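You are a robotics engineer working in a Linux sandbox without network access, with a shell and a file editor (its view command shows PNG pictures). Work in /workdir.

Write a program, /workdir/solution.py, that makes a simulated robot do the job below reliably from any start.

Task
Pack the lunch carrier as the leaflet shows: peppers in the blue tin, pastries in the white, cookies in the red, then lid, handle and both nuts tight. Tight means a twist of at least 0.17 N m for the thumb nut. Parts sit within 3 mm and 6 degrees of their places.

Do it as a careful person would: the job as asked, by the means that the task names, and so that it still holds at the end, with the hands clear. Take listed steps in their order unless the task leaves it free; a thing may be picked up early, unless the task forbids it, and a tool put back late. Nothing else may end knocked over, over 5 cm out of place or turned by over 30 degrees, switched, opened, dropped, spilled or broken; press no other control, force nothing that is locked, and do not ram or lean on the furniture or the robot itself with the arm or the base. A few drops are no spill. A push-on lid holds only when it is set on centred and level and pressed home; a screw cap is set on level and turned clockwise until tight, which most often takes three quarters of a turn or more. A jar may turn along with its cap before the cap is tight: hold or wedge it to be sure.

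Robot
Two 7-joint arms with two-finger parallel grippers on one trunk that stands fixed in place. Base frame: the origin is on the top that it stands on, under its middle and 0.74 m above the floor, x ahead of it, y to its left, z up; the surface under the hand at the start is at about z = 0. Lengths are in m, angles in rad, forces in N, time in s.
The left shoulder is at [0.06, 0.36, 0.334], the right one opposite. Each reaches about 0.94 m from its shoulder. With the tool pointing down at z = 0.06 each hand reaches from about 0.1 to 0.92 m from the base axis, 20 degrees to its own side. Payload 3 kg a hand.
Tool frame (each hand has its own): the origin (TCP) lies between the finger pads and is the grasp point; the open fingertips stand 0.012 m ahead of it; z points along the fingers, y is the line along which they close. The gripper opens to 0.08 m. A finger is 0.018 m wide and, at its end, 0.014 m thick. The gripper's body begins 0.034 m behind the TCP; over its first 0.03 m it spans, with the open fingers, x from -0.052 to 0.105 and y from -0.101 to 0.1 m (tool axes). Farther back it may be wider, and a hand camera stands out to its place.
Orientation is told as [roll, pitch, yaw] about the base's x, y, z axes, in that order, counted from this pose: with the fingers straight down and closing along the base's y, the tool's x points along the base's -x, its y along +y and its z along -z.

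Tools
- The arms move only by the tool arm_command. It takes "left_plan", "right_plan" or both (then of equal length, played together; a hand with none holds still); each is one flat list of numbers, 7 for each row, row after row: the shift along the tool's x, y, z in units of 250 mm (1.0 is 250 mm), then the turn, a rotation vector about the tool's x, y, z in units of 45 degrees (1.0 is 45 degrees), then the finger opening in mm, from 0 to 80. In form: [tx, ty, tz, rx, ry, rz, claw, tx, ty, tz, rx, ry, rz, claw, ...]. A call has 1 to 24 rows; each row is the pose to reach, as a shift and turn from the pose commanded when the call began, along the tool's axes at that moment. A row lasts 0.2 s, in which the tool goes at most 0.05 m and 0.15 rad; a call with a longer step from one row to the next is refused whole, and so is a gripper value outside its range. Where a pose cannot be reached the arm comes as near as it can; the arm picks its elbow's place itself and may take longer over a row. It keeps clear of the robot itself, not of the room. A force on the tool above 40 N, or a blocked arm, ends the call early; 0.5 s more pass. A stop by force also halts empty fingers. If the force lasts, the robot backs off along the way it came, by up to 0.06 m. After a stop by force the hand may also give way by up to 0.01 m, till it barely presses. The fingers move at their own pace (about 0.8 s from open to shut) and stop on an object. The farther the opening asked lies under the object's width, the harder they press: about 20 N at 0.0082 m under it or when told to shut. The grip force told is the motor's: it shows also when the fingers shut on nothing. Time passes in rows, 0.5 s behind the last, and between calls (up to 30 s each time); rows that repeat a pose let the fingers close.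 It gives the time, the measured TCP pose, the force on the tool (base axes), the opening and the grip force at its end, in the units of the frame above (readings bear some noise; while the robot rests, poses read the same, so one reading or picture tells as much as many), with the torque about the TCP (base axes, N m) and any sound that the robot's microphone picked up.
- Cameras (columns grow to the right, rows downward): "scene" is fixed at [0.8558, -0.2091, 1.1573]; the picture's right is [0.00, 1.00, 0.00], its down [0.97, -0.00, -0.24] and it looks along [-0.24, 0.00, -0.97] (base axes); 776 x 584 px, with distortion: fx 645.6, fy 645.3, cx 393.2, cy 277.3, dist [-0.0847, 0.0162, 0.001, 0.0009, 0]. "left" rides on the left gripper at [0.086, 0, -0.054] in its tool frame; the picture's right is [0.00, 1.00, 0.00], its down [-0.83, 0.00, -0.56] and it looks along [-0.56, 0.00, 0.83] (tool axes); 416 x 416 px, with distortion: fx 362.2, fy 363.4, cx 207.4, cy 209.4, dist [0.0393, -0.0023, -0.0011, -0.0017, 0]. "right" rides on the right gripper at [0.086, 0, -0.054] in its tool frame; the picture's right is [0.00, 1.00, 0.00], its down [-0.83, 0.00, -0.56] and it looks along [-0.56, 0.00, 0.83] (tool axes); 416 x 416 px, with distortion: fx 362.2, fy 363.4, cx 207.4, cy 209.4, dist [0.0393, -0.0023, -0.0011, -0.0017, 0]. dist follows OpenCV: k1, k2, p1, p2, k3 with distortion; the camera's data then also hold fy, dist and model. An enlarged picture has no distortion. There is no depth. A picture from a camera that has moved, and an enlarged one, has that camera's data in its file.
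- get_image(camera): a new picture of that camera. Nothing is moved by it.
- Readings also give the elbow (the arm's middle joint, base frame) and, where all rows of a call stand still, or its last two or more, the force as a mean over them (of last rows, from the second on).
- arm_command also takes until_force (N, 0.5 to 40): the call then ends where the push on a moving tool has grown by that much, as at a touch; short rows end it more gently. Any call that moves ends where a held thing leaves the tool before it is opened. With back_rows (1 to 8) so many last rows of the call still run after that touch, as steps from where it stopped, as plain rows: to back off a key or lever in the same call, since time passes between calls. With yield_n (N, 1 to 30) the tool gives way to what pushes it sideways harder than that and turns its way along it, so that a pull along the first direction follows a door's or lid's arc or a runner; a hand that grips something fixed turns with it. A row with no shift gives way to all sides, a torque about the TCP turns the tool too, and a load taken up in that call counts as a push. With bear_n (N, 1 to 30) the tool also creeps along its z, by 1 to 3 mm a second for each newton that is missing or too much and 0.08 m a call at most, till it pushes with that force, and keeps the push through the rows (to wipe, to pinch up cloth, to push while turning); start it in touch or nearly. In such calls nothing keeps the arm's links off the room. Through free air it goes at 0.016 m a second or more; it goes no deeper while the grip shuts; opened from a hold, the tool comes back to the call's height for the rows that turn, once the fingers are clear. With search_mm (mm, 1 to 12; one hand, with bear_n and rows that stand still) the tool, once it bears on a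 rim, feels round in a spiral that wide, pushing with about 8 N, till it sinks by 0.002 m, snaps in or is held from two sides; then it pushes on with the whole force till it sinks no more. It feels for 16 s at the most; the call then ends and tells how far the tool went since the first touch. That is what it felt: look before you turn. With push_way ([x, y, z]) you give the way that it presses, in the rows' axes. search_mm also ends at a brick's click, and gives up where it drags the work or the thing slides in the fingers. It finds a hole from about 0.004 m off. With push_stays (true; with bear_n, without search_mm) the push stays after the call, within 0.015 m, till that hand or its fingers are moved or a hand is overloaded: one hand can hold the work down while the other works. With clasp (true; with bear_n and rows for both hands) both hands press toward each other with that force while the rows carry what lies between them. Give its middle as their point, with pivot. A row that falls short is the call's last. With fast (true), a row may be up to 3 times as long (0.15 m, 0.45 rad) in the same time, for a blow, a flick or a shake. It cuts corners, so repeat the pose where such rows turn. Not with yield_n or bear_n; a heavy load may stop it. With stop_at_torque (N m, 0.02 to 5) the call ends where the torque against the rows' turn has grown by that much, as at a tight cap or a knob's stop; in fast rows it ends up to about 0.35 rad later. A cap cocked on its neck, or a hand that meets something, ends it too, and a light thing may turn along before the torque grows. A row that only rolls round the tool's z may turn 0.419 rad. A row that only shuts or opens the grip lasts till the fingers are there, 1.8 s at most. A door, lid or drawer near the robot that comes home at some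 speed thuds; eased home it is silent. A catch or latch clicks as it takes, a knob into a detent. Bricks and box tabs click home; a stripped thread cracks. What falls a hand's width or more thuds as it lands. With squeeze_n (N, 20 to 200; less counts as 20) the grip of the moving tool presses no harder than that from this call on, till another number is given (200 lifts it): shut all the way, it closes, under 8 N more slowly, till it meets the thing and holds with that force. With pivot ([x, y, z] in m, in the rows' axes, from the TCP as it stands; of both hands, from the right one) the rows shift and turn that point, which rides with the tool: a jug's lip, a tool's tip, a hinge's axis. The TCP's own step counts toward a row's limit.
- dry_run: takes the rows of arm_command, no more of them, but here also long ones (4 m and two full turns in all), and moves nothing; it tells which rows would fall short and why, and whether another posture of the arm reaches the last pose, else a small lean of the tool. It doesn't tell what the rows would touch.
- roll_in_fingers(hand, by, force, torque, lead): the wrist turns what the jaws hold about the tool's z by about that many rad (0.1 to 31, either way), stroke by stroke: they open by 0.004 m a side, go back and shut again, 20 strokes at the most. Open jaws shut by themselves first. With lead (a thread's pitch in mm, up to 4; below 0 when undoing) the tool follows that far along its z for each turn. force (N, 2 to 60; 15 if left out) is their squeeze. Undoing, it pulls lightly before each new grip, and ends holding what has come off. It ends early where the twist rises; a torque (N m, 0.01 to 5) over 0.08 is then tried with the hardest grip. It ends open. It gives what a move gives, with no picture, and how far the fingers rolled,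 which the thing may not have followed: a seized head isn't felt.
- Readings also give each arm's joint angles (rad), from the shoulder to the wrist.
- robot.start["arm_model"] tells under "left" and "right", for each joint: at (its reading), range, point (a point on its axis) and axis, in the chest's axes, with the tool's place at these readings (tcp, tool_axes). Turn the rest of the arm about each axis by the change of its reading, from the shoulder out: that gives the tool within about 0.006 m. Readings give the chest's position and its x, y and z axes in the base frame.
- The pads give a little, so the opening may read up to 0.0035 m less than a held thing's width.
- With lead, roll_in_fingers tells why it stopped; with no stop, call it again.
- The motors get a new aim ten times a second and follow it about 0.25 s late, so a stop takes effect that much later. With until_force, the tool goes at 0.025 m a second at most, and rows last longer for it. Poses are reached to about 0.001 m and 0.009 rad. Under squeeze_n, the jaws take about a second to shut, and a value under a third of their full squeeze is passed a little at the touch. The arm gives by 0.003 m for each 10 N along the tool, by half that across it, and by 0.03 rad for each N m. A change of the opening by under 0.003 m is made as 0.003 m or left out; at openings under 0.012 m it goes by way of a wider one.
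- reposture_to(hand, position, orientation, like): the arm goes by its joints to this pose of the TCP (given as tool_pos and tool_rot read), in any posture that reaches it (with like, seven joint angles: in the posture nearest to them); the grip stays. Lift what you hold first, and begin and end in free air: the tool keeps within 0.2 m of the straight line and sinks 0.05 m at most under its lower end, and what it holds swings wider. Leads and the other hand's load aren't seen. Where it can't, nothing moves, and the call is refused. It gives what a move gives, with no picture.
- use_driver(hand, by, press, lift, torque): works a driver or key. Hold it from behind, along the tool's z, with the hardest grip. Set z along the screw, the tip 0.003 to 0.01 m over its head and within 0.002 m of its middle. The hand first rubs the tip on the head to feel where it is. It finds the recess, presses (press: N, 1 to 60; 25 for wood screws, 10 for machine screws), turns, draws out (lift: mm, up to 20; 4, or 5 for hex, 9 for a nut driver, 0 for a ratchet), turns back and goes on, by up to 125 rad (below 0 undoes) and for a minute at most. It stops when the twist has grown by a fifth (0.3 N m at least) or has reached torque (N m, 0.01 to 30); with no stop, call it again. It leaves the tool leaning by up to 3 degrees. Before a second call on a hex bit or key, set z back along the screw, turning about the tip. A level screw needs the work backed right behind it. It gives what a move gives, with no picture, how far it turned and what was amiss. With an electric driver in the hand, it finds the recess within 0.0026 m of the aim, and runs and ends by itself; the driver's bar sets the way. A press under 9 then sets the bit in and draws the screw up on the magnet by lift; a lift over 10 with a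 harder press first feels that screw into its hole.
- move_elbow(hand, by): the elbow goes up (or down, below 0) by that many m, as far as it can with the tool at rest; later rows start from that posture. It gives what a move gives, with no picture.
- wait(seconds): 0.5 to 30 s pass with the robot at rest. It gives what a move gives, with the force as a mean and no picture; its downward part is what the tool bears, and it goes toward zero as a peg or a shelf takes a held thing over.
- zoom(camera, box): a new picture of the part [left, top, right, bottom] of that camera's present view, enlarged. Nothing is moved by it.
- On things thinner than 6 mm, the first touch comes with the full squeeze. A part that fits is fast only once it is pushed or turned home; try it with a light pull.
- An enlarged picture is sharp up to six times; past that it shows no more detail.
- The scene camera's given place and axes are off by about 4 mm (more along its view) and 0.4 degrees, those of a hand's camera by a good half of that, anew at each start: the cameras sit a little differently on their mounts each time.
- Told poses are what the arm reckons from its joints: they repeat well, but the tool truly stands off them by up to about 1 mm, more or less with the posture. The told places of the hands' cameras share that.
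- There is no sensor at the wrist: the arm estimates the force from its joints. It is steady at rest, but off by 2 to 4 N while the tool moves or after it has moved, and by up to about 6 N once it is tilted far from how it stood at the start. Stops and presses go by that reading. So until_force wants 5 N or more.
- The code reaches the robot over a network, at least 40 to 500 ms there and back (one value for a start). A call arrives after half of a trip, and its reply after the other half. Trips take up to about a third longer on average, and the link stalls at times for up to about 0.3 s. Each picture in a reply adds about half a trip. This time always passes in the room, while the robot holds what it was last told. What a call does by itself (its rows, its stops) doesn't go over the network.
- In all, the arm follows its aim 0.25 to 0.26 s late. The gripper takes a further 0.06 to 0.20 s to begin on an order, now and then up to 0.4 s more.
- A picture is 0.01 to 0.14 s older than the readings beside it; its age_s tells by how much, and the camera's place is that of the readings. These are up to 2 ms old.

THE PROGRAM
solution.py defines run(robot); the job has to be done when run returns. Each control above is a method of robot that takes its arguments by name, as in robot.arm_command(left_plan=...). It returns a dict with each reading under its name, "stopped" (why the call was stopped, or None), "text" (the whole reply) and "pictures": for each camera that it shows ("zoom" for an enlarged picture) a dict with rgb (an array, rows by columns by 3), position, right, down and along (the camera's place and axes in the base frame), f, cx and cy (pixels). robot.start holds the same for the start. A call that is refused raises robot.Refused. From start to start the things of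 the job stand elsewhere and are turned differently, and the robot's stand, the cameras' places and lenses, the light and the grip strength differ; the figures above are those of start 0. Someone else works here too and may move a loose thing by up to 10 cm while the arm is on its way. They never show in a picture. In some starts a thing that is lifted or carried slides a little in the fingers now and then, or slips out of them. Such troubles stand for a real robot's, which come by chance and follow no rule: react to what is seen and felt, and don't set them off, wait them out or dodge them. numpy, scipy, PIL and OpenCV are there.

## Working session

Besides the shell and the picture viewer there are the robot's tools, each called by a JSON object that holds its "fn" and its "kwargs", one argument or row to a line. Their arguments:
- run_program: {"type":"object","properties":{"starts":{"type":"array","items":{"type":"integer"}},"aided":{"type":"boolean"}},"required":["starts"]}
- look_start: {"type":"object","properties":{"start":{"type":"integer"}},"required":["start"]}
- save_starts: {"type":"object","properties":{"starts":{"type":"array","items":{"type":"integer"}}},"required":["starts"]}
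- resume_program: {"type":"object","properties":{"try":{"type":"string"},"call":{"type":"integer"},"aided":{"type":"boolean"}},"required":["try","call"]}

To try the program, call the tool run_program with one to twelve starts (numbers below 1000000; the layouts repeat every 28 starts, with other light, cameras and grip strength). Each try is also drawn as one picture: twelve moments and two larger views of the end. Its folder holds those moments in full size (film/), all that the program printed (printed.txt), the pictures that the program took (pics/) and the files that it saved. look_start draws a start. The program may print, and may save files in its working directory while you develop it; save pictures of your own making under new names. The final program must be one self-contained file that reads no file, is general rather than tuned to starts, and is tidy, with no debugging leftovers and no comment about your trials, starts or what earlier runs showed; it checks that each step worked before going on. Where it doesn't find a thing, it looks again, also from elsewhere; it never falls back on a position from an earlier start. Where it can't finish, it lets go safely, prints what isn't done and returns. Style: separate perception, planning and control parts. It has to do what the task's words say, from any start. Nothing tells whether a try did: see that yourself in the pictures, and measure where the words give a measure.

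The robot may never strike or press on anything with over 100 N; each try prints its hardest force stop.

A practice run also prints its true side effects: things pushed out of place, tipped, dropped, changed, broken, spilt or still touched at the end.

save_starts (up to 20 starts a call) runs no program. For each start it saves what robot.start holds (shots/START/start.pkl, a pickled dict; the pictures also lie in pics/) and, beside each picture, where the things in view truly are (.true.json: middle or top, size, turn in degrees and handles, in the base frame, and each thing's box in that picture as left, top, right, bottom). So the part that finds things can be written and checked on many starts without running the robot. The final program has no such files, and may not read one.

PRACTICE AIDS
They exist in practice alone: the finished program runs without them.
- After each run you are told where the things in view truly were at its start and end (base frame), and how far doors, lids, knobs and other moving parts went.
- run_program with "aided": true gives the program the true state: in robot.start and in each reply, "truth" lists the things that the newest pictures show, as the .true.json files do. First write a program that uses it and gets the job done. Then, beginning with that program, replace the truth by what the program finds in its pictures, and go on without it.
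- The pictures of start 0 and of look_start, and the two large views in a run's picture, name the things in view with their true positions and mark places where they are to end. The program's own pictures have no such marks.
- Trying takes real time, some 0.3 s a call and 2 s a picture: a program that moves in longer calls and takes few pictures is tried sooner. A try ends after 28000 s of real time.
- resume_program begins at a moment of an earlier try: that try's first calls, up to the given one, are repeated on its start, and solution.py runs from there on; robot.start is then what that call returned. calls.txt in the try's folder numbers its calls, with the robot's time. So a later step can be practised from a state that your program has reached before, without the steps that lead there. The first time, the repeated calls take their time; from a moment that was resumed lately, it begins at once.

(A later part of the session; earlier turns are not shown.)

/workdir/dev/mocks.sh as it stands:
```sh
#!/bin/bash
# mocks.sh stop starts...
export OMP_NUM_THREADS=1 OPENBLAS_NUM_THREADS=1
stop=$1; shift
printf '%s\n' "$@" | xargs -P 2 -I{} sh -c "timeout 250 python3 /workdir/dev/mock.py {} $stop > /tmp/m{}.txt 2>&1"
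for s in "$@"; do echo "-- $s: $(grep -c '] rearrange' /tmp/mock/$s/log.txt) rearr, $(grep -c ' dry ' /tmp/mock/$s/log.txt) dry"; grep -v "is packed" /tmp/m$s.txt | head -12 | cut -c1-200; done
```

```bash
cd /workdir; cat src/e_control.py
```

```text
# ======================================================================================================
# Control: routes to arm commands
# ======================================================================================================

ROWS_PER_CALL = 24
TOUCH, PUSH = 6.0, 12.0  # newtons
TIGHT = 0.17  # newton metres
NUT_SQUEEZE = 22  # newtons: the pads then slip on a nut that is tight, before the carrier turns along
TWIST_STEP = 5 * DEG
NUT_FLATS = 22.7 * MM  # the width of a nut across its flats
OFF_NUT = (HOLDS['nut'].width + 6) * MM  # the opening at which the fingers pass round a nut
PARKING = {'left': (0.48, 0.5, 0.36), 'right': (0.43, -0.65, 0.36)}  # beside the work, in free air
HOVER = (ROD_TOP + 14) * MM  # the height of a part's base over the carrier, before it goes down


class Mishap(Exception):
    """A step did not go as planned."""


class Arm:
    """One arm: its latest readings, its camera and what it carries."""

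    def __init__(self, robot, side):
        self.robot, self.side = robot, side
        self.sign = 1 if side == 'left' else -1
        self.shoulder = np.array(robot.start['chest position']) + robot.start['arm_model'][side]['point'][0]
        self.lens = robot.start['pictures'][side]
        self.parking = Pose(PARKING[side], DOWN)
        self.mount = None  # the correction of the camera's told place, once it is calibrated
        self.other = None
        self.load = None  # the carried body, with its pose in the tool frame
        self.transfer = None  # how it was taken
        self.read(robot.start)
        self.aim, self.claw = self.tool, self.opening  # what the arm and the fingers were last told

    def read(self, reply):
        angles = Rotation.from_euler('xyz', reply[f'{self.side}_tool_rot'])
        self.tool = Pose(reply[f'{self.side}_tool_pos'], angles.as_matrix() @ DOWN)
        self.opening = reply[f'{self.side}_gripper_width']
        self.squeeze = reply[f'{self.side}_gripper_force']
        self.torque = np.array(reply[f'{self.side}_ft_torque'])
        self.joints = np.array(reply[f'{self.side}_joint angles'])

    @property
    def carried(self):
        return self.load and self.load.at(self.tool @ self.load.pose)

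    @property
    def pinching(self):
        """Whether the fingers have stopped on something."""
        return self.squeeze > 1.5 and self.opening > self.claw + 0.5 * MM

    @property
    def firmness(self):
        """How firmly the load's pose in the fingers is known."""
        return belief((2.5, 0.6, 2.5), (1.5, 2 if self.load.kind in FOODS else 4, 2), self.tool.R)

    def pause(self, seconds):
        self.read(self.robot.wait(seconds=seconds))

    def hold(self, body):
        self.load = body.at(self.tool.inverse() @ body.pose)

    def bringing(self, target):
        """The tool pose that brings the load to a pose. A round load keeps the spin at which it was taken."""
        return target @ self.load.pose.inverse()

    def posture(self, tool):
        return Posture(self.shoulder, self.sign, tool)

    def hull(self, tool):
        """Points all over the hand and its load, and under the arm's links."""
        points = [tool(hand_skin(max(self.opening, self.claw))), self.posture(tool).skin]
        return np.vstack(points + ([tool(self.load.skin)] if self.load else []))

    def swing(self, goal):
        """By how much the heading must change on the way to the goal, keeping within the wrist's range."""
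        sideways = wrap(bearing(goal.p - self.shoulder) - bearing(self.aim.p - self.shoulder))
        rough = self.sign * (self.posture(goal).joints[6] - self.joints[6]) + sideways
        return rough + wrap(heading_of(goal) - heading_of(self.aim) - rough)

    def is_at(self, goal, distance=6 * MM, angle=2 * DEG):
        return all(np.less(self.tool.gap(goal), (distance, angle)))

    def plan(self, route):
        """A route's poses as rows, counted from the last aim. A number in a route sets the fingers."""
        rows, back, pose, claw, spin = [], self.aim.inverse(), self.aim, self.claw, np.zeros(3)
        for item in route:
            pose, claw = (item, claw) if isinstance(item, Pose) else (pose, item)
            step = back @ pose
            short = turn_vector(step.R)
            spin = min(short, short - 2 * np.pi * unit(short), key=lambda option: np.linalg.norm(option - spin))
            rows.append([*step.p / 0.25, *spin / (45 * DEG), float(np.clip(claw / MM, 0, 80))])
        return rows

    def reaches(self, goal):
        """Whether the arm can get over a pose and then down to it."""
        lead = Pose((*goal.p[:2], max(goal.p[2] + 0.05, 0.21)), goal.R)
        route = sweep(self.tool, lead, self.swing(lead), 10)[1:] + [goal]
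        reply = self.robot.dry_run(**{f'{self.side}_plan': np.ravel(self.plan(route)).tolist()})
        return 'fall short' not in reply['text']

    @property
    def wound(self):
        """Whether the upper arm has turned half round, as it may when it passes the vertical."""
        return abs(self.joints[2]) > np.pi / 2

    def raise_elbow(self):
        """The elbow drifts to the side as the hand moves. Bring it back up, where the plans expect it."""
        for _ in range(3):
            if abs(np.sin(self.joints[1]) * np.sin(self.joints[2])) > 0.28 and not self.wound:
                self.read(self.robot.move_elbow(hand=self.side, by=0.3))

    def run(self, route, **options):
        """Play a route. Returns why it was stopped, if it was."""
        return play({self: route}, **options)

    def go(self, *goals, pace=1.0, **options):
        """Go straight through some poses. Returns why the move was stopped, if it was."""
        for _ in range(3):
            stopped = self.run(straight(self.aim, *goals, pace=pace), **options)
            if not slipped(stopped):
                return stopped
            goals = goals[-1:]
        raise Mishap('the grip does not hold')

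    def rise(self, height, pace=1.0):
        if self.go(self.aim.raised(height), pace=pace):
            raise Mishap('the hand is held down')

    def clear_off(self):
        """Go straight up until the load is higher than the rods, or the empty hand higher than the whole carrier."""
        missing = (HOVER if self.load else HOVER + 25 * MM) - self.hull(self.tool)[:, 2].min()
        if missing > 2 * MM:
            self.rise(missing)

    def feel(self, *goals, force=TOUCH):
        """Go straight through some poses, slowly. Returns whether a touch of that force ended the move."""
        return bool(self.go(*goals, pace=0.5, until_force=force))

    def grip(self, kind):
        """Close on a part. Food is held by the opening alone, which is asked for again where the fingers overshoot."""
        claw = HOLDS[kind].claw * MM
        for _ in range(3):
            self.run([claw], squeeze_n=20 if kind in FOODS else 200)
            if self.opening > claw - 1.5 * MM:
                break

    def let_go(self, opening):
        self.run([opening])
        self.load = self.transfer = None

    def roll(self, start, angle):
        """Rows that only turn the tool about its own axis; clockwise, seen from above, for a positive angle."""
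        count = int(abs(angle) / ROW_ROLL) + 1
        return [start.spun(angle * (k + 1) / count) for k in range(count)]

    def regrip(self, middle):
        """Let go of a nut, turn back to where a stroke begins, and take hold of it again."""
        rows = self.roll(self.aim, turn_vector(self.aim.R.T @ middle.spun(-STROKE / 2).R)[2])
        self.run([OFF_NUT, *rows, rows[-1], 0.0], squeeze_n=NUT_SQUEEZE)
        if not self.pinching:
            raise Mishap('the nut is not between the fingers')

    def stroke(self, middle):
        """Take a new hold of a nut and turn it clockwise. Returns whether it was felt to slip between the pads."""
        self.regrip(middle)
        before = self.opening
        if self.run(self.roll(self.aim, STROKE)):
            raise Mishap('the turn of a nut was stopped')
        return abs(self.opening - before) > 0.3 * MM

    def twist(self, middle):
        """Turn a nut in small steps until it begins to force the fingers off its flats.

        Returns the torque that it bears then, read against open fingers.
        """
        self.regrip(middle)
        narrowest = self.opening
        for _ in range(int(STROKE / TWIST_STEP)):
            self.run([self.aim.spun(TWIST_STEP)])
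            narrowest = min(narrowest, self.opening)
            if narrowest + 0.2 * MM < self.opening and narrowest < NUT_FLATS + 0.5 * MM:
                break
        held = self.torque[2]
        self.let_go(OFF_NUT)
        return held - self.torque[2]

    def blinds(self):
        return [(solid, pose, 2 * MM) for solid, pose in hand_pieces(self.tool, self.opening)]

    def look(self, centre=None, radius=None):
        """A picture from the hand's camera; enlarged round a ball, if one is given."""
        if centre is None:
            picture = self.robot.get_image(camera=self.side)['pictures'][self.side]
        else:
            seen = (self.tool @ CAMERA @ (self.mount or Pose())).inverse()(centre)
            depth, edge = max(seen[2], 0.03), min(self.lens['rgb'].shape[:2])
            half = np.clip(self.lens['f'] * radius / depth * np.linalg.norm(seen) / depth, edge / 12, edge / 2)
            middle = np.clip(seen[:2] / depth * self.lens['f'] + (self.lens['cx'], self.lens['cy']), half, edge - half)
            box = np.r_[middle - half, middle + half].round().astype(int).tolist()
            picture = self.robot.zoom(camera=self.side, box=box)['pictures']['zoom']
        return View(picture, self.mount, self.blinds()[:2 * len(FINGER)] + self.other.blinds())


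def slipped(stopped):
    """Whether a call ended because the grip went slack. A light grip does that without losing its load, too."""
    return 'left the tool' in (stopped or '')


def play(routes, **options):
    """Play one call's worth of the routes of one or both arms together. Returns why it was stopped, if it was."""
    plans = {arm: arm.plan(route[:ROWS_PER_CALL]) for arm, route in routes.items()}
    count = max(map(len, plans.values()))
    flat = {f'{arm.side}_plan': np.ravel(rows + rows[-1:] * (count - len(rows))).tolist() for arm, rows in plans.items()}
    reply = next(iter(plans)).robot.arm_command(**flat, **options)
    for arm, rows in plans.items():
        arm.read(reply)
        arm.other.read(reply)
        last = np.array(rows[-1])
        arm.aim, arm.claw = arm.aim @ Pose(last[:3] * 0.25, turn(last[3:6], 45 * DEG)), last[6] * MM
        on_course = not reply['stopped'] and arm.is_at(arm.aim, 2 * MM, DEG)
        arm.aim = arm.aim.toward(arm.tool, 0.35 if on_course else 1)  # the joints move in steps, so readings scatter
    return reply['stopped']


# ======================================================================================================
# Control: what the two arms do together, guided by their cameras
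# ======================================================================================================

TOURS = (  # what the left and the right camera look at: x, y, the distance, and the slant in degrees
    [((0.48, 0.15, 0.56, 15), (0.46, -0.42, 0.60, 22)), ((0.52, 0.25, 0.45, 0), (0.48, -0.28, 0.52, 0)),
     ((0.52, 0.03, 0.45, 0), (0.50, -0.52, 0.52, 0))],
    [((0.62, 0.00, 0.45, 15), (0.58, -0.60, 0.50, 15)), ((0.60, 0.40, 0.45, 15), (0.55, -0.20, 0.45, 15)),
     ((0.42, 0.35, 0.50, 0), (0.34, -0.30, 0.50, 0))],
)


class Crew:
    """Both arms, and what they know of the table."""

    def __init__(self, robot):
        self.robot = robot
        self.left, self.right = self.arms = Arm(robot, 'left'), Arm(robot, 'right')
        self.left.other, self.right.other = self.right, self.left
        self.table = Table()

    def advance(self, goals):
        """Take one or both hands through free air toward their goals, as far as one call goes."""
        terrain = Terrain(self.table.bodies(), 15 * MM)
        stopped = play({arm: transit(arm.aim, goal, arm.swing(goal), terrain, arm.hull) for arm, goal in goals.items()})
        if stopped and not slipped(stopped):
            raise Mishap(f'a move was stopped: {stopped}')
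        for arm in goals:
            if stopped and arm.load:
                self.check_load(arm)
            arm.raise_elbow()

    def unwind(self, arm):
        """Turn an upper arm back, in the free air of its parking place."""
        for _ in range(3):
            if not arm.is_at(arm.parking, 50 * MM, 20 * DEG):
                self.advance({arm: arm.parking})
        arm.read(self.robot.reposture_to(hand=arm.side, position=arm.parking.p.tolist(), orientation=[0, 0, 0],
                                         like=arm.posture(arm.parking).joints.tolist()))
        arm.aim = arm.tool

    def travel(self, goals):
        """Take one or both hands to their goals."""
        for _ in range(6):
            for arm in goals:
                if arm.wound:
                    self.unwind(arm)
            remaining = {arm: goal for arm, goal in goals.items() if not arm.is_at(goal, 3 * MM, DEG)}
            if not remaining:
                return
            self.advance(remaining)
        if not all(arm.is_at(goal, 15 * MM, 4 * DEG) for arm, goal in goals.items()):
            raise Mishap('a hand did not get to its goal')

    def posts(self, arm):
        """Two poses from which a hand can watch the other one work on the carrier, the nearer one first."""
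        return viewpoints([arm], self.table.bodies(), self.table.frame.pose.p + Z * ROD_TOP * MM, 0.42, 60,
                          -arm.sign * np.array([90, 100, 110]), (-30, 30))[1]

    def make_way(self, arm, points):
        """Take the other hand out of the way of this one, which is going to work at some points."""
        def clear(pose):
            return all(arm.sign * (point - pose.p)[1] > 0.08 and np.linalg.norm((point - pose.p)[:2]) > 0.24 for point in points)

        if not clear(arm.other.tool):
            self.travel({arm.other: next(filter(clear, self.posts(arm.other)), arm.other.parking)})

    def watch(self, arm, centre, radius, count):
        """Pictures from one or both of an arm's watch posts."""
        views = []
        for post in self.posts(arm)[:count]:
            if not arm.is_at(post, 20 * MM, 4 * DEG):
                self.travel({arm: post})
            views.append(arm.look(centre, radius))
        return views

    def survey(self):
        """Look the table over, from a second set of places too if need be, and find everything anew."""
        shots = []
        for tour in TOURS:
            for stop in tour:
                self.travel({arm: eye_pose(np.array([x, y, 0]), distance, 0, slant * DEG)
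                             for arm, (x, y, distance, slant) in zip(self.arms, stop)})
                shots += [(arm, arm.look()) for arm in self.arms]
            views = [view for _, view in shots]
            furnished = self.table.locate_fixtures(views)
            if self.table.locate_carrier(views):
                for arm, view in shots:
                    view.mount = arm.mount or self.calibrate(arm)
                if self.table.locate_parts(views) and furnished:
                    return
        if not self.table.carrier:
            raise Mishap('the frame is not to be seen')

    def calibrate(self, arm):
        """Find how a camera sits on its mount, by looking at the frame from three sides."""
        frame, views = self.table.frame, []
        self.make_way(arm, [frame.centre + 0.2 * side * Y for side in SIDES])
        ahead = bearing(frame.centre - arm.shoulder) / DEG
        for pose in viewpoints([arm], self.table.bodies(), frame.centre, 0.27, 34, ahead + np.arange(-40, 41, 20), (80, 0, -80))[1]:
            self.travel({arm: pose})
            views.append(arm.look(frame.centre, 0.115))
        fit_well([frame], views, [RESTING], 6 * MM, calibrate=True)
        if frame.quality < PRESENT:
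            raise Mishap('the frame is not where it was seen')
        arm.mount = views[0].mount
        return arm.mount

    def look_round(self, centre, distance):
        """Two pictures of a spot from above, taken from two sides."""
        arms = sorted(self.arms, key=lambda arm: np.linalg.norm(centre - arm.shoulder))
        arm, poses = viewpoints(arms, self.table.bodies(), centre, distance, 35, range(0, 360, 10), (-40, 40))
        self.make_way(arm, [pose.p for pose in poses])
        views = []
        for pose in poses:
            self.travel({arm: pose})
            views.append(arm.look())
        return views

    def look_in(self, arm, place, tin):
        """Two pictures of a place in a tin: from where the hand is, and from about a quarter turn further round."""
        views = [arm.look(tin.centre, 0.085)]
        distance, headings = (HOVER + 0.1 - place[2]) / np.cos(22 * DEG), heading_of(arm.tool) / DEG + np.array([-75, 75])
        self.travel({arm: viewpoints([arm], self.table.bodies(), place, distance, 22, headings)[1][0]})
        return views + [arm.look(tin.centre, 0.085)]

    def inspect(self, body):
        """Look at a part on the table, or round where it lay, and note how it lies now."""
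        others = [other for other in self.table.bodies(but=body) if other not in self.table.mats]
        found = find(self.look_round(body.centre, 0.24 + body.shape.radius), {body.kind: 1}, self.table.mats, others)
        if not found:
            self.table.phantoms.append(body)
            raise Mishap(f'the {body.kind} is not where it was seen')
        body.pose = found[0].pose

    def choose(self, body, grips, targets, **options):
        """The best way to bring a body to one of the targets that an arm can really go, if there is any."""
        favourite = self.right if body.kind in (*TIN_HEIGHT, 'lid') else self.left
        verdicts = {}

        def within_reach(way, pose):
            key = (way.arm, *pose.p.round(4), *pose.R.round(3).ravel())
            if key not in verdicts and len(verdicts) < 40:
                self.make_way(way.arm, [way.pick.p, way.target.p])
                verdicts[key] = way.arm.reaches(pose)
            return verdicts.get(key)

        ways = transfers((favourite, favourite.other), body, grips, targets, self.table.bodies(but=body), **options)
        return next((way for way in ways if within_reach(way, way.release) and within_reach(way, way.pick)), None)

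    def pick(self, body, way):
        """Take a part up. Returns False, with its pose corrected, if it doesn't lie as was thought."""
        arm, grip = way.arm, way.grip
        lead = (70 if body.kind in TIN_HEIGHT else 45) * MM
        self.make_way(arm, [way.pick.p])
        arm.claw = grip.wide
        self.travel({arm: way.pick.raised(lead)})
        others = [other for other in self.table.bodies(but=body) if other not in self.table.fixtures]
        seen = refit(body.at(way.origin), [arm.look()], None if self.table.lodges(body) else self.table.mats, others)
        pick = seen.pose @ grip.pose
        if seen.quality < PRESENT:
            self.inspect(body)
            return False
        body.pose = seen.pose
        blocked = Terrain(self.table.bodies(but=body), MM).gap(pick(hand_skin(grip.wide))) < 0
        if blocked or any(np.greater(pick.gap(way.pick), (7 * MM, 10 * DEG))):
            return False
        if arm.feel(pick.raised(lead - 15 * MM), pick):
            raise Mishap(f'the fingers met something on their way down to the {body.kind}')
        arm.grip(body.kind)
        self.table.loose.remove(body)
        arm.hold(seen.at(seen.pose.shifted(arm.tool.R[:, 1] * ((arm.tool.p - pick.p) @ arm.tool.R[:, 1]))))
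        arm.transfer = Transfer(arm, grip, seen.pose, way.target)
        arm.rise(25 * MM, pace=0.4)
        self.check_load(arm)
        return True

    def holds(self, arm):
        """Whether the load is still in the fingers; how it sits there is noted. Food is held too lightly to be felt."""
        held, view = arm.carried, arm.look()
        fit_well([held], [view], [arm.firmness], 4 * MM)
        seen = held.quality * paint_match(held, [view]) > PRESENT
        if seen:
            arm.hold(held)
        if held.kind in FOODS:
            return seen
        if not arm.pinching:
            arm.pause(1.0)
        return arm.pinching

    def check_load(self, arm):
        """See that the load is still in the fingers. Returns by what angle it has turned in them."""
        before = arm.load
        if not self.holds(arm):
            raise Mishap(f'the {before.kind} is not in the fingers')
        return before.pose.gap(arm.load.pose)[1]

    def set_down(self, arm, target):
        """Stand the load on the table."""
        self.make_way(arm, [target.p])
        self.travel({arm: arm.bringing(target).raised(25 * MM)})
        arm.feel(arm.bringing(target).raised(MM))
        self.table.loose.append(arm.load.at(target))
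        arm.let_go(arm.transfer.grip.wide)
        arm.rise(40 * MM)

    def free_hands(self):
        """Put back what a hand holds, and take both hands up and away from what they were at."""
        for arm in self.arms:
            if arm.load and self.holds(arm):
                origin = arm.load.at(arm.transfer.origin)
                if self.table.lodges(origin):
                    spot = free_spots(self.table, origin, origin.shape.radius)[0]
                    origin = origin.at(Pose(spot, turn(Z, origin.pose.yaw)))
                arm.clear_off()
                self.set_down(arm, origin.pose)
            elif arm.load or arm.pinching:
                arm.let_go(arm.opening + 4 * MM)
            arm.clear_off()

    def gauge(self, arm, views, base):
        """Measure the load and a part of the carrier in the same pictures, so that the cameras' errors cancel."""
        held, seen = arm.carried, base.at(base.pose)
        scenery = [body for body in self.table.carrier if body is not base]
        fit_well([held, seen], views, [arm.firmness, STANDING], 3.5 * MM, scenery)
        if seen.quality < PRESENT:
            raise Mishap('the carrier is not where it was seen')
        if held.quality < PRESENT:
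            raise Mishap(f'the {held.kind} is not in the fingers')
        arm.hold(held)
        self.table.follow(base, seen.pose)
```

```bash
cd /workdir; cat dev/wrap.py; cat dev/build.py
```

```text
# ---------------------------------------------------------------- development wrapper
import base64, pickle, time, sys, traceback
np.set_printoptions(precision=2, suppress=True, linewidth=200)
CALLS, CLOCK, SHOT, LAST = [0], [0.0], [0], []
def fmt(b): return f"{b.kind} p={np.round(b.pose.p*1000,2)} yaw={b.pose.yaw/DEG:.1f} tilt={b.pose.tilt/DEG:.1f} q={b.quality:.2f}"
LOG, TRUTH, JOINTS = open('log.txt', 'w'), open('truth.txt', 'w'), open('joints.txt', 'w')
def log(*a): print(f'[{CALLS[0]:4d} {CLOCK[0]:6.1f}]', *a, file=LOG, flush=True)
def say(*a): log(*a); print(f'[{CALLS[0]} {CLOCK[0]:.0f}]', *a)
def draw(view, bodies, scenery=(), k=2):
    im = cv2.resize(np.ascontiguousarray(view.rgb[:, :, ::-1]), None, fx=k, fy=k, interpolation=cv2.INTER_CUBIC)
    for b in bodies:
        P, N = contours(view, b, blinds_of([o for o in (*bodies, *scenery) if o is not b]))
        for u in (view.project(P) if len(P) else ()):
            cv2.circle(im, tuple(np.round(((u + 0.5) * k - 0.5) * 16).astype(int)), 14, (0, 255, 0), -1, cv2.LINE_AA, 4)
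    return im
class Spy:
    def __init__(self, robot, start): self._r, self.start, self.Refused = robot, start, robot.Refused
    def __getattr__(self, name):
        def call(**kw):
            r = getattr(self._r, name)(**kw)
            CALLS[0] += 1; CLOCK[0] = r.get('time_s', CLOCK[0])
            if name in ('get_image', 'zoom') and r.get('truth'):
                print(CALLS[0], kw.get('camera'), repr([(t['name'], t.get('centre'), t.get('yaw'), t.get('tilt'), t.get('foot_top_z'), {k: v for k, v in t.items() if k not in ('name', 'centre', 'yaw', 'tilt', 'foot_top_z', 'size', 'box')}) for t in r['truth']]), file=TRUTH, flush=True)
            if 'left_joint angles' in r: print(CALLS[0], r['left_joint angles'], r['right_joint angles'], file=JOINTS, flush=True)
            if name == 'dry_run':
                if 'fall short' in r['text']: log('   dry', list(kw), r['text'][:160].replace('\n', ' '))
            elif name == 'move_elbow': log('    elbow', kw['hand'], np.array(r[kw['hand'] + '_joint angles']), r['stopped'] or '', [l for l in r['text'].splitlines() if 'leant' in l] or '')
            elif name not in ('get_image', 'zoom'):
                sides = LAST[:] = [s for s in ('left', 'right') if f'{s}_plan' in kw or kw.get('hand') == s] or LAST
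                extra = [l for l in r['text'].splitlines() if not l.startswith(('left_', 'right_', 'chest', 'time')) and 'joints allow' not in l]
                log('   ', name[:3], {k: len(v) // 7 if 'plan' in k else v for k, v in kw.items()},
                    *[f"{s[0]} {np.array(r[s + '_tool_pos']) * 1000} h{r[s + '_tool_rot'][2] / DEG:.1f} F{np.array(r[s + '_ft_force'])} Tz{r[s + '_ft_torque'][2]} w{r[s + '_gripper_width'] * 1000:.1f}/{r[s + '_gripper_force']}" for s in sides],
                    (r['stopped'] or '')[-110:], ' '.join(extra)[:200] if not r['stopped'] or len(extra) > 1 else '')
            return r
        return call
def plain(b): return (b.kind, b.pose.p.tolist(), b.pose.R.tolist())
def unplain(t): return Body(t[0], Pose(t[1], t[2]))
def plainview(v):
    return dict(png=cv2.imencode('.png', np.ascontiguousarray(v.rgb))[1], told=(v.told.p, v.told.R), mount=(v.mount.p, v.mount.R), focal=v.focal, middle=v.middle, lens=v.lens,
                blinds=[((FINGER + HAND).index(s), p.p, p.R, m) for s, p, m in v.blinds])
def shown(caller, before, bodies, views, scenery, extra='', **dump):
    SHOT[0] += 1
    log(f' fit{SHOT[0]:03d}', caller, '|', ' | '.join(f'{fmt(b)} d={(b.centre - a.centre) / MM} r={turn_vector(b.pose.R @ a.pose.R.T) / DEG}' for a, b in zip(before, bodies)),
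        'slips', [np.round(v.slip / MM, 1).tolist() for v in views], extra)
    cv2.imwrite(f'fit{SHOT[0]:03d}_{caller}.jpg', np.hstack([cv2.resize(draw(v, bodies, scenery), (832, 832)) for v in views]), [cv2.IMWRITE_JPEG_QUALITY, 88])
    pickle.dump(dict(dump, bodies=[plain(b) for b in before], after=[plain(b) for b in bodies], views=[plainview(v) for v in views], scenery=[plain(b) for b in scenery]), open(f'fit{SHOT[0]:03d}_{caller}.pkl', 'wb'))
_fit_well, _refit = fit_well, refit
def fit_well(bodies, views, beliefs, reach=4 * MM, scenery=(), calibrate=False):
    before, t = [b.at(b.pose) for b in bodies], time.process_time()
    _fit_well(bodies, views, beliefs, reach, scenery, calibrate)
    extra = f'paint {paint_match(bodies[0], views, scenery):.2f} cpu {time.process_time() - t:.1f}' + (f' mount {views[0].mount.p / MM} {turn_vector(views[0].mount.R) / DEG}' if calibrate else '')
    shown(sys._getframe(1).f_code.co_name, before, bodies, views, scenery, extra, beliefs=beliefs, reach=reach)
def refit(body, views, mats, scenery=(), reach=6 * MM):
    out = _refit(body, views, mats, scenery, reach)
    if sys._getframe(1).f_code.co_name == 'pick': shown('pick', [body], [out], views, scenery, mats=mats and [plain(b) for b in mats])
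    return out
def traced(cls, name, describe=lambda *a: ''):
    inner = getattr(cls, name)
    def outer(self, *a, **k):
        log(name, *[x.kind if hasattr(x, 'kind') else x.side if hasattr(x, 'side') else '' for x in a])
        t = time.process_time()
        try: out = inner(self, *a, **k)
        except Mishap as m:
            if not getattr(m, 'told', 0): log('MISHAP in', name, m); m.told = 1
            raise
        text = describe(self, out, *a)
        if text: log(name, '->', text, f'cpu {time.process_time() - t:.1f}')
        return out
    setattr(cls, name, outer)
def way_text(self, w, *a):
    if not w: return 'none'
    return f'{w.arm.side} pick {w.pick.p / MM} h{heading_of(w.pick) / DEG:.0f} lean {angle_between(w.pick.R[:, 2], -Z) / DEG:.0f} release {w.release.p / MM} h{heading_of(w.release) / DEG:.0f} lean {angle_between(w.release.R[:, 2], -Z) / DEG:.0f} gripcost {w.grip.cost}'
traced(Crew, 'choose', way_text)
traced(Crew, 'survey', lambda self, out: '\n' + '\n'.join(fmt(b) for b in self.table.bodies()))
traced(Crew, 'inspect', lambda self, out, body: fmt(body))
traced(Crew, 'pick', lambda self, out, *a: str(out))
traced(Crew, 'set_down')
traced(Crew, 'gauge', lambda self, out, arm, *a: f'load in tool {arm.load.pose.p / MM} nominal {arm.transfer.grip.pose.inverse().p / MM} rot {turn_vector(arm.load.pose.R @ arm.transfer.grip.pose.R) / DEG}')
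traced(Packer, 'confirm', lambda self, out, place, *a: f'rel {place.base(self.table).pose.inverse()(self.table.carrier[-1].pose.p) / MM} want {place.spot} error {place.error(self.table, self.table.carrier[-1])[0] / MM:.1f} mm {place.error(self.table, self.table.carrier[-1])[1] / DEG:.1f} deg')
for _n in ('fetch', 'rearrange', 'fill', 'stack', 'tighten', 'screw', 'take_stock', 'retire'):
    if hasattr(Packer, _n): traced(Packer, _n)
_play = play
def play(routes, **options):
    plans = {arm: arm.plan(route[:ROWS_PER_CALL]) for arm, route in routes.items()}
    ends = {arm: ([p for p in route[:ROWS_PER_CALL] if isinstance(p, Pose)] or [None])[-1] for arm, route in routes.items()}
    stopped = _play(routes, **options)
    for arm, end in ends.items():
        if end and not stopped and not arm.is_at(end, 4 * MM, 2 * DEG):
            log('STALL', arm.side, 'want', end.p / MM, f'h{heading_of(end) / DEG:.0f}', 'gap', arm.tool.gap(end)[0] / MM, arm.tool.gap(end)[1] / DEG, arm.joints, arm.other.joints,
                arm.robot.dry_run(**{f'{arm.side}_plan': np.ravel(arm.plan(straight(arm.aim, end)[:24])).tolist()})['text'][:400])
    return stopped
traced(Arm, 'twist', lambda self, out, *a: f'{out:.2f}')
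def checkpoint(self):
    st = self.left.robot.start
    state = dict(calls=CALLS[0], shot=SHOT[0], table={k: [plain(b) for b in getattr(self.table, k)] for k in ('fixtures', 'loose', 'carrier')},
                 arms={a.side: (a.mount.p.tolist(), a.mount.R.tolist(), float(a.claw)) for a in self.arms},
                 start={'chest position': list(st['chest position']), 'arm_model': st['arm_model'],
                        'lens': {s: {k: st['pictures'][s][k] for k in ('f', 'cx', 'cy')} for s in ('left', 'right')}})
    open(f'state{INDEX[0]:02d}.txt', 'w').write(repr(dict(state, index=INDEX[0])))
_persist, _steps, INDEX = Packer.persist, Packer.steps, [0]
def persist(self, name, step):
    if not self.table.carrier:
        try: self.take_stock()
        except Mishap as m: log('first survey failed', m)
    INDEX[0] += 1
    if self.table.carrier and not any(a.load for a in self.arms): checkpoint(self)
    log('=====', INDEX[0], name)
    if INDEX[0] >= STOP_AT: raise SystemExit
    done = _persist(self, name, step)
    log('done' if done else 'FAILED', name)
    return done
Packer.persist = persist
_run = run
def run(robot):
    start = dict(robot.start)
    if STATE:
        if 'left_joint angles' not in start: start = dict(robot.wait(seconds=0.5)); STATE['calls'] += 1
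        CALLS[0], SHOT[0] = STATE['calls'], STATE['shot']
        start.update({k: v for k, v in STATE['start'].items() if k != 'lens'})
        start['pictures'] = {s: dict(v, rgb=np.zeros((416, 416, 3))) for s, v in STATE['start']['lens'].items()}
        def steps(self):
            for k, v in STATE['table'].items(): setattr(self.table, k, [unplain(t) for t in v])
            for a in self.arms:
                p, R, a.claw = STATE['arms'][a.side]; a.mount = Pose(p, R)
            INDEX[0] = STATE.get('index', len(self.table.carrier)) - 1
            return _steps(self)[INDEX[0]:]
        Packer.steps = steps
    try: _run(Spy(robot, start))
    except SystemExit: say('stopped as asked')
    except Exception: log(traceback.format_exc()); print(traceback.format_exc()[-300:])
    say('end')
"""build.py [stop_at] [state file] [extra file]"""
import sys, glob
a = sys.argv[1:] + [''] * 3
src = ''.join(open(f).read() for f in sorted(glob.glob('/workdir/src/[a-z]_*.py')))
if a[0] != 'final':
    src += f"\nSTOP_AT = {a[0] or 99}\nSTATE = {open(a[1]).read() if a[1] not in ('', '-') else None}\n"
    if a[2]: src += open(a[2]).read()
    src += open('/workdir/dev/wrap.py').read()
open('/workdir/solution.py', 'w').write(src)
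compile(src, 'solution.py', 'exec')
```

```bash
cd /workdir; bash dev/mocks.sh 99 2 7
```

```text
-- 2: 3 rearr, 0 dry
[539 698] end
start 2 cpu 70 {'elbow': 7.0, 'hinge': 0.474, 'link': 0.051, 'hand': 1.0, 'repost': 1.0}
-- 7: 0 rearr, 0 dry
[473 602] end
start 7 cpu 36 {'elbow': 4.0, 'hinge': 0.396, 'link': 0.039, 'hand': 1.0, 'repost': 0.0}
```

```bash
cd /workdir; python3 dev/build.py 99; cat src/c_find.py
```

```text
# ======================================================================================================
# Perception: finding the parts on the table
# ======================================================================================================

PAINTS = {  # ranges of hue, in degrees, and of saturation
    'blue': (195, 265, 0.2, 1), 'red': (-20, 17, 0.4, 1), 'green': (50, 110, 0.35, 1), 'baked': (17, 52, 0.48, 1),
    'brass': (26, 65, 0.33, 1), 'wood': (5, 40, 0.3, 1), 'paper': (-30, 70, 0, 0.33),
    'pale': (-90, 270, 0, 0.33), 'steel': (-90, 270, 0, 0.38),
}
PAINT_SHARE = {'green': 0.45}  # from above, little of a pepper's skin shows round its filling
CELL = 2 * MM
REACH_LOW, REACH_HIGH = np.array([0.1, -0.85]), np.array([0.85, 0.65])  # the part of the table that is searched
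OVERHEAD = View({'rgb': np.zeros((700, 700, 3), np.uint8), 'position': 5 * Z, 'right': Y, 'down': X, 'along': -Z,
                 'f': 5000, 'cx': 350, 'cy': 350})


def has_paint(colours, paint):
    low, high, dull, vivid = PAINTS[paint]
    hue, saturation, _ = cv2.split(cv2.cvtColor(colours.astype(np.float32) / 255, cv2.COLOR_RGB2HSV))
    return ((hue - low) % 360 <= high - low) & (dull <= saturation) & (saturation <= vivid)


def paint_match(body, views, scenery=()):
    """From 0 to 1, whether the body's main piece shows in its colour, and some of each smaller one does too."""
    blinds = blinds_of([body], -0.35 * MM) + blinds_of([other for other in scenery if other is not body])
    match = 1.0
    for number, solid in enumerate(body.shape.solids):
        if not solid.paint:
            continue
        points, hits = body.pose(solid.skin[::len(solid.skin) // 90 + 1]), []
        for view in views:
            if number:
                seen = points[view.sees(points)]
            else:
                inset = points + 0.07 * (body.pose(solid.middle) - points)
                seen = inset[view.sees(inset + unit(view.camera.p - inset) * (0.1 * solid.radius + MM), blinds)]
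            if len(seen):
                hits += list(has_paint(sample(view.rgb, view.project(seen)[None]), solid.paint)[0])
        share = np.mean(hits) if hits else 0.5
        match *= 0.65 + 0.35 * min(1, share / 0.08) if number else min(1, share / PAINT_SHARE.get(solid.paint, 0.7))
    return match


def edge_support(body, views, reach=3 * MM):
    """The share of the body's contour that has an edge near it."""
    strengths = [np.zeros(1)]
    for view in views:
        points, normals = contours(view, body)
        if len(points):
            span = max(2.0, reach * view.scale(body.centre))
            offsets, peaks = edge_peaks(view, view.project(points), normals, span)
            strengths.append((peaks * np.exp(-0.5 * (offsets / span) ** 2)).max(1))
    return np.concatenate(strengths).mean()


class Chart:
    """What some views show in level planes, on one grid."""

    def __init__(self, views):
        self.views = views
        seen = np.vstack([view.on_plane(view.size * [(0, 0), (0, 1), (1, 0), (1, 1)], 0)[:, :2] for view in views])
        low, high = np.maximum(seen.min(0), REACH_LOW), np.minimum(seen.max(0), REACH_HIGH)
        self.grid = np.stack(np.mgrid[low[0]:high[0]:CELL, low[1]:high[1]:CELL], -1)
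        self.layers = {}

    def layer(self, z):
        """Each cell's edge, as its strength and twice the angle of its normal, and its colour in each view."""
        z = round(z / (4 * MM)) * 4 * MM
        if z not in self.layers:
            points = np.c_[self.grid.reshape(-1, 2), np.full(self.grid[..., 0].size, z)]
            edges, count, colours = 0j, 0.0, []
            for view in self.views:
                pixels = view.project(points).reshape(self.grid.shape)
                tones, free = sample(view.tones, pixels), sample(view.free_area, pixels) > 0
                slope = (cv2.Sobel(tones, -1, 0, 1) + 1j * cv2.Sobel(tones, -1, 1, 0)) / 4 / (tones[..., :1] + 50)
                square = (slope ** 2).sum(2)
                edges, count = edges + free * square / (np.abs(square) + 0.11 ** 2), count + free
                colours.append((sample(view.rgb, pixels), free))
            self.layers[z] = (edges / np.maximum(count, 1.3)).astype(np.complex64), colours
        return self.layers[z]

    def response(self, body):
        """How well the outline of a body that stands at the origin matches, for each shift of it."""
        points, normals = contours(OVERHEAD, body)
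        height = np.median(points[:, 2])
        level = np.abs(points[:, 2] - height) < 18 * MM
        phases = (normals[level, 1] + 1j * normals[level, 0]) ** 2
        weights = 1 / np.maximum((np.abs(phases[:, None] - phases) < 0.8).mean(1), 0.15)  # rare directions tell most
        cells = np.round(points[level, :2] / CELL).astype(int)
        half = np.abs(cells).max()
        kernel = np.zeros((2 * half + 1,) * 2, np.complex64)
        np.add.at(kernel, tuple((cells + half).T), phases * weights / weights.sum())
        edges = self.layer(height)[0]
        return sum(cv2.filter2D(part(edges), -1, part(kernel), borderType=cv2.BORDER_CONSTANT) for part in (np.real, np.imag))

    def painted(self, body):
        """The cells round which the body's main colour shows."""
        solid = body.shape.solids[0]
        colours = self.layer(np.median(contours(OVERHEAD, body)[0][:, 2]))[1]
        shown = np.any([has_paint(colour, solid.paint) & free for colour, free in colours], axis=0)
        return cv2.blur(shown.astype(np.float32), (int(1.5 * min(solid.radius, 0.06) / CELL),) * 2) > 0.12

    def spots(self, sketches, count):
        """The places where so many things may be that match a sketch, each with the sketches' order of merit."""
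        responses = np.array([self.response(sketch) for sketch in sketches])
        best = responses.max(0)
        peaks = np.argwhere((best == cv2.dilate(best, np.ones((15, 15)))) & (best > 0.1) & self.painted(sketches[0]))
        peaks = sorted(map(tuple, peaks), key=lambda peak: -best[peak])
        return [(np.r_[self.grid[peak], 0], np.argsort(-responses[(slice(None), *peak)]))
                for peak in peaks[:40 * count if len(sketches) > 1 else 3 * count + 2]
                if best[peak] > 0.5 * best[peaks[:count][-1]]]


def rest_height(body, mats):
    """How far the body must rise to rest on the table and the mats."""
    points = np.vstack([body.skin, body.pose(circle(body.shape.foot, 0))])
    ground = np.zeros(len(points))
    for mat in mats:
        ground[mat.distance(np.c_[points[:, :2], np.full(len(points), MAT_TOP / 2 * MM)]) < 0] = MAT_TOP * MM
    return (ground - points[:, 2]).max()


def mat_edge(body, mats):
    """The direction of a mat's edge that the body may have tipped over; None if there is no such edge."""
    for mat in mats:
        local = mat.pose.inverse()(body.centre)
        beyond = np.abs(local[:2]) - mat.shape.solids[0].points.max(0)[:2]
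        if 0 < beyond.max() < body.shape.radius:
            return np.cross(Z, mat.pose.R[:, beyond.argmax()] * np.sign(local[beyond.argmax()]))
    return None


def at_rest(body, mats):
    """The body as it would lie at its place: upright things stand flat, or tip over a mat's edge."""
    def dropped(rotation):
        trial = body.at(Pose(body.centre - rotation @ body.shape.centre, rotation))
        return trial.at(trial.pose.raised(rest_height(trial, mats)))

    if body.fallen:
        level = unit(np.cross(Z, body.pose.R[:, 2]))
        return dropped(turn(level, FALLEN_TILT.get(body.kind, np.pi / 2) - body.pose.tilt) @ body.pose.R)
    upright, edge = shortest_turn(body.pose.R[:, 2], Z) @ body.pose.R, mat_edge(body, mats)
    leans = [np.eye(3)] if edge is None else [turn(edge, angle) for angle in np.arange(0, 40, 1.5) * DEG]
    return min((dropped(lean @ upright) for lean in leans), key=lambda trial: trial.centre[2])


def refit(body, views, mats, scenery=(), reach=6 * MM):
    """The body, fitted to the views as a thing that lies on the table or, with `mats` None, as high and as tilted
    as it is. Its quality covers edges and colours."""
    for span in (reach, 2.5 * MM):
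        body = body.at(body.pose) if mats is None else at_rest(body, mats)
        flat = body.pose.tilt < 0.5 * DEG and mat_edge(body, mats or ()) is None
        sway = 0.02 if flat else min(8, 3 * MM / body.shape.radius / DEG)
        fit([body], views, [belief((20, 20, 0.05 + sway / 6), (sway, sway, 20))], span, scenery)
    body.quality *= paint_match(body, views, scenery)
    return body


def attitudes(kind):
    """The ways in which a part may lie on the table."""
    def spun(first, last, step, tipped=np.eye(3)):
        return [turn(Z, yaw * DEG) @ tipped for yaw in np.arange(first, last, step)]

    if kind in FIXTURES:
        return spun(-14, 15, 2)
    if kind == 'pepper':
        return spun(0, 1, 1) + spun(0, 360, 30, turn(Y, FALLEN_TILT[kind]))
    if kind == 'nut':
        return spun(0, 1, 1) + spun(0, 180, 20, turn(Y, FALLEN_TILT[kind]))
    if kind == 'handle':
        return spun(0, 180, 5) + spun(0, 360, 5, turn(X, FALLEN_TILT[kind]))
    return spun(0, 1, 1) if SHAPES[kind].round else spun(0, 180, 7.5)


def seeing(views, body):
    return [view for view in views if view.sees(body.skin[::25]).mean() > (0.1 if body.kind in FIXTURES else 0.5)]


def candidates(chart, kind, count, mats):
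    """Fitted guesses of where things of a kind lie."""
    sketches = [Body(kind, Pose(-rotation @ SHAPES[kind].centre, rotation)) for rotation in attitudes(kind)]
    raised = MAT_TOP / 2 * MM if mats else 0
    sketches = [sketch.at(sketch.pose.raised(rest_height(sketch, []) + raised)) for sketch in sketches]
    oblong = kind in (*FIXTURES, 'handle')
    shortlist = []
    for shift, order in chart.spots(sketches if oblong else sketches[:1], count):
        guesses = [sketches[k].at(sketches[k].pose.shifted(shift)) for k in (order[:2] if oblong else range(len(sketches)))]
        views = seeing(chart.views, guesses[0])
        if views and paint_match(guesses[0], views) > 0.25:
            for guess in guesses:
                guess.quality = edge_support(guess, views) * paint_match(guess, views)
            shortlist.append((sorted(guesses, key=lambda guess: -guess.quality)[:3], views))
    shortlist.sort(key=lambda entry: -entry[0][0].quality)
    return [max((refit(guess, views, mats) for guess in guesses), key=lambda body: body.quality)
            for guesses, views in shortlist[:count + 3]]


def overlap(a, b):
    return min(a.distance(b.centre)[0], b.distance(a.centre)[0]) < 0 or np.linalg.norm(a.centre - b.centre) < 20 * MM


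def find(views, wanted, mats=(), known=(), phantoms=()):
    """Bodies for the wanted kinds, each given with its count. Where guesses compete, the better one wins."""
    chart, found = Chart(views), []
    guesses = [(body, count) for kind, count in wanted.items() if count for body in candidates(chart, kind, count, mats)]
    for body, count in sorted(guesses, key=lambda guess: -guess[0].quality):
        rivals = (*known, *found, *(other for other in phantoms if other.kind == body.kind))
        free = not any(overlap(body, other) for other in rivals)
        if free and body.quality > PRESENT and sum(other.kind == body.kind for other in found) < count:
            found.append(body)
    return found


def find_leaflet(views, mats):
    """The leaflet, or None. Its foot is a straight edge that no mat accounts for; slid along that, its ends are found."""
    def merit(guess):
        clear = all(mat.distance(guess.skin).min() > 8 * MM for mat in mats)
        return clear and edge_support(guess, views) * paint_match(guess, views)

    sketches = [Body('leaflet', Pose(R=rotation)) for rotation in attitudes('leaflet')]
    guesses = [Body('leaflet', sketches[order[0]].pose.shifted(shift)) for shift, order in Chart(views).spots(sketches, 2)]
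    if not any(map(merit, guesses)):
        return None
    foot = refit(max(guesses, key=merit), views, ())
    slid = [foot.at(foot.pose @ Pose(Y * shift)) for shift in np.arange(-0.3, 0.3, 4 * MM)]
    found = refit(max(slid, key=merit), views, ())
    return found if found.quality > PRESENT else None


def find_again(views, part, whole):
    """The pose of a part of the carrier, wherever the whole of it has been moved to; None if it is not seen."""
    sketches = [Pose(Z * part.pose.p[2], rotation) for rotation in attitudes(part.kind)]
    guesses = []
    for shift, _ in Chart(views).spots([part.at(sketches[0])], 1):
        placed = [whole.at(sketch.shifted(shift)) for sketch in sketches]
        showing = seeing(views, part.at(placed[0].pose))
        if showing and paint_match(part.at(placed[0].pose), showing) > 0.25:
            guess = max(placed, key=lambda body: edge_support(body, showing))
            for reach in (6 * MM, 2.5 * MM):
                fit([guess], showing, [RESTING], reach)
            guesses.append((guess.quality * paint_match(part.at(guess.pose), showing), guess.pose))
    quality, pose = max(guesses, key=lambda entry: entry[0], default=(0, None))
    return pose if quality > PRESENT else None


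def find_lodged(views, kind, place, carrier):
    """A part that has come to rest on the carrier, in or near a place, at any slant; None if there is none."""
    shape, chance = SHAPES[kind], np.random.default_rng(0)
    guesses = [Body(kind, place)]
    for spread in np.repeat((0.1, 0.3, 1.0), (60, 200, 600 if shape.radius < 0.04 else 0)):
        rotation = turn(chance.normal(size=3) * spread * (1.0 if shape.radius < 0.04 else 0.5)) @ place.R
        shift = chance.normal(size=3) * spread * (0.025, 0.025, 0.015)
        guesses.append(Body(kind, Pose(place(shape.centre) + (*shift[:2], abs(shift[2])) - rotation @ shape.centre, rotation)))
    packed = [body for body in carrier if body.kind == kind]
    scored = [(edge_support(guess, views) * paint_match(guess, views, carrier), guess) for guess in guesses
              if not any(overlap(guess, body) for body in packed)]
    shortlist = guesses[:1] + [guess for _, guess in sorted(scored, key=lambda entry: -entry[0])[:8]]
    for guess in shortlist:
        for reach in (6 * MM, 2.5 * MM):
            fit([guess], views, [LOOSE], reach, carrier)
        guess.quality *= paint_match(guess, views, carrier)
    found = [guess for guess in shortlist if guess.quality > CERTAIN and guess.centre[2] > place(shape.centre)[2] - 5 * MM
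             and not any(overlap(guess, body) for body in packed)]
    return max(found, key=lambda guess: guess.quality, default=None)


class Table:
    """What is known of the things on the table. The carrier is its frame, followed by what has been packed."""

    def __init__(self):
        self.fixtures, self.loose, self.carrier = [], [], []
        self.phantoms = []  # parts that were thought to be seen, but weren't there at a closer look

    @property
    def mats(self):
        return [body for body in self.fixtures if body.kind in MATS]

    @property
    def frame(self):
        return self.carrier[0]

    @property
    def top(self):
        """The topmost tin of the carrier, or its bare frame."""
        return [body for body in self.carrier if body is self.frame or body.kind in TIN_HEIGHT][-1]

    def bodies(self, but=None):
        return [body for body in self.fixtures + self.loose + self.carrier if body is not but]

    def whole(self, part, but=None):
        """The carrier without its food, as one body with the pose of one of its parts."""
        return united(part, *(body for body in self.carrier if body.kind not in FOODS and body not in (part, but)))

    def lodges(self, body):
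        """Whether a loose part rests on the carrier and not on the table."""
        return np.linalg.norm((body.centre - self.frame.centre)[:2]) < TIN_OUTSIDE * MM or body.centre[2] > 70 * MM

    def follow(self, part, pose):
        """Slide and turn the carrier on the table, so that one of its parts comes to the pose."""
        rotation = turn(Z, wrap(pose.yaw - part.pose.yaw, np.pi))
        change = Pose((pose.p - rotation @ part.pose.p) * (1, 1, 0), rotation)
        for body in self.carrier:
            body.pose = change @ body.pose

    def locate_fixtures(self, views):
        """Find the mats and the leaflet, unless they are known. Returns whether all of them are."""
        if len(self.fixtures) < len(FIXTURES):
            self.fixtures = find(views, dict.fromkeys(MATS, 1))
            self.fixtures += filter(None, [find_leaflet(views, self.mats)])
        return len(self.fixtures) == len(FIXTURES)

    def locate_carrier(self, views):
        """Find the carrier. Returns whether it was found."""
        top = self.top if self.carrier else Body('frame', Pose())
        pose = find_again(views, top, self.whole(top))
        if pose and self.carrier:
            self.follow(top, pose)
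        elif pose:
            self.carrier = [top.at(pose.levelled(0))]
        return bool(pose)

    def locate_parts(self, views):
        """Find the parts that lie on the table. Returns whether all parts are accounted for."""
        lodged = [body for body in self.loose if self.lodges(body)]
        wanted = {kind: count - sum(body.kind == kind for body in self.carrier + lodged) for kind, count in PARTS.items()}
        self.loose = lodged + find(views, wanted, self.mats, self.carrier + lodged, self.phantoms)
        return len(self.loose) - len(lodged) == sum(wanted.values())
```

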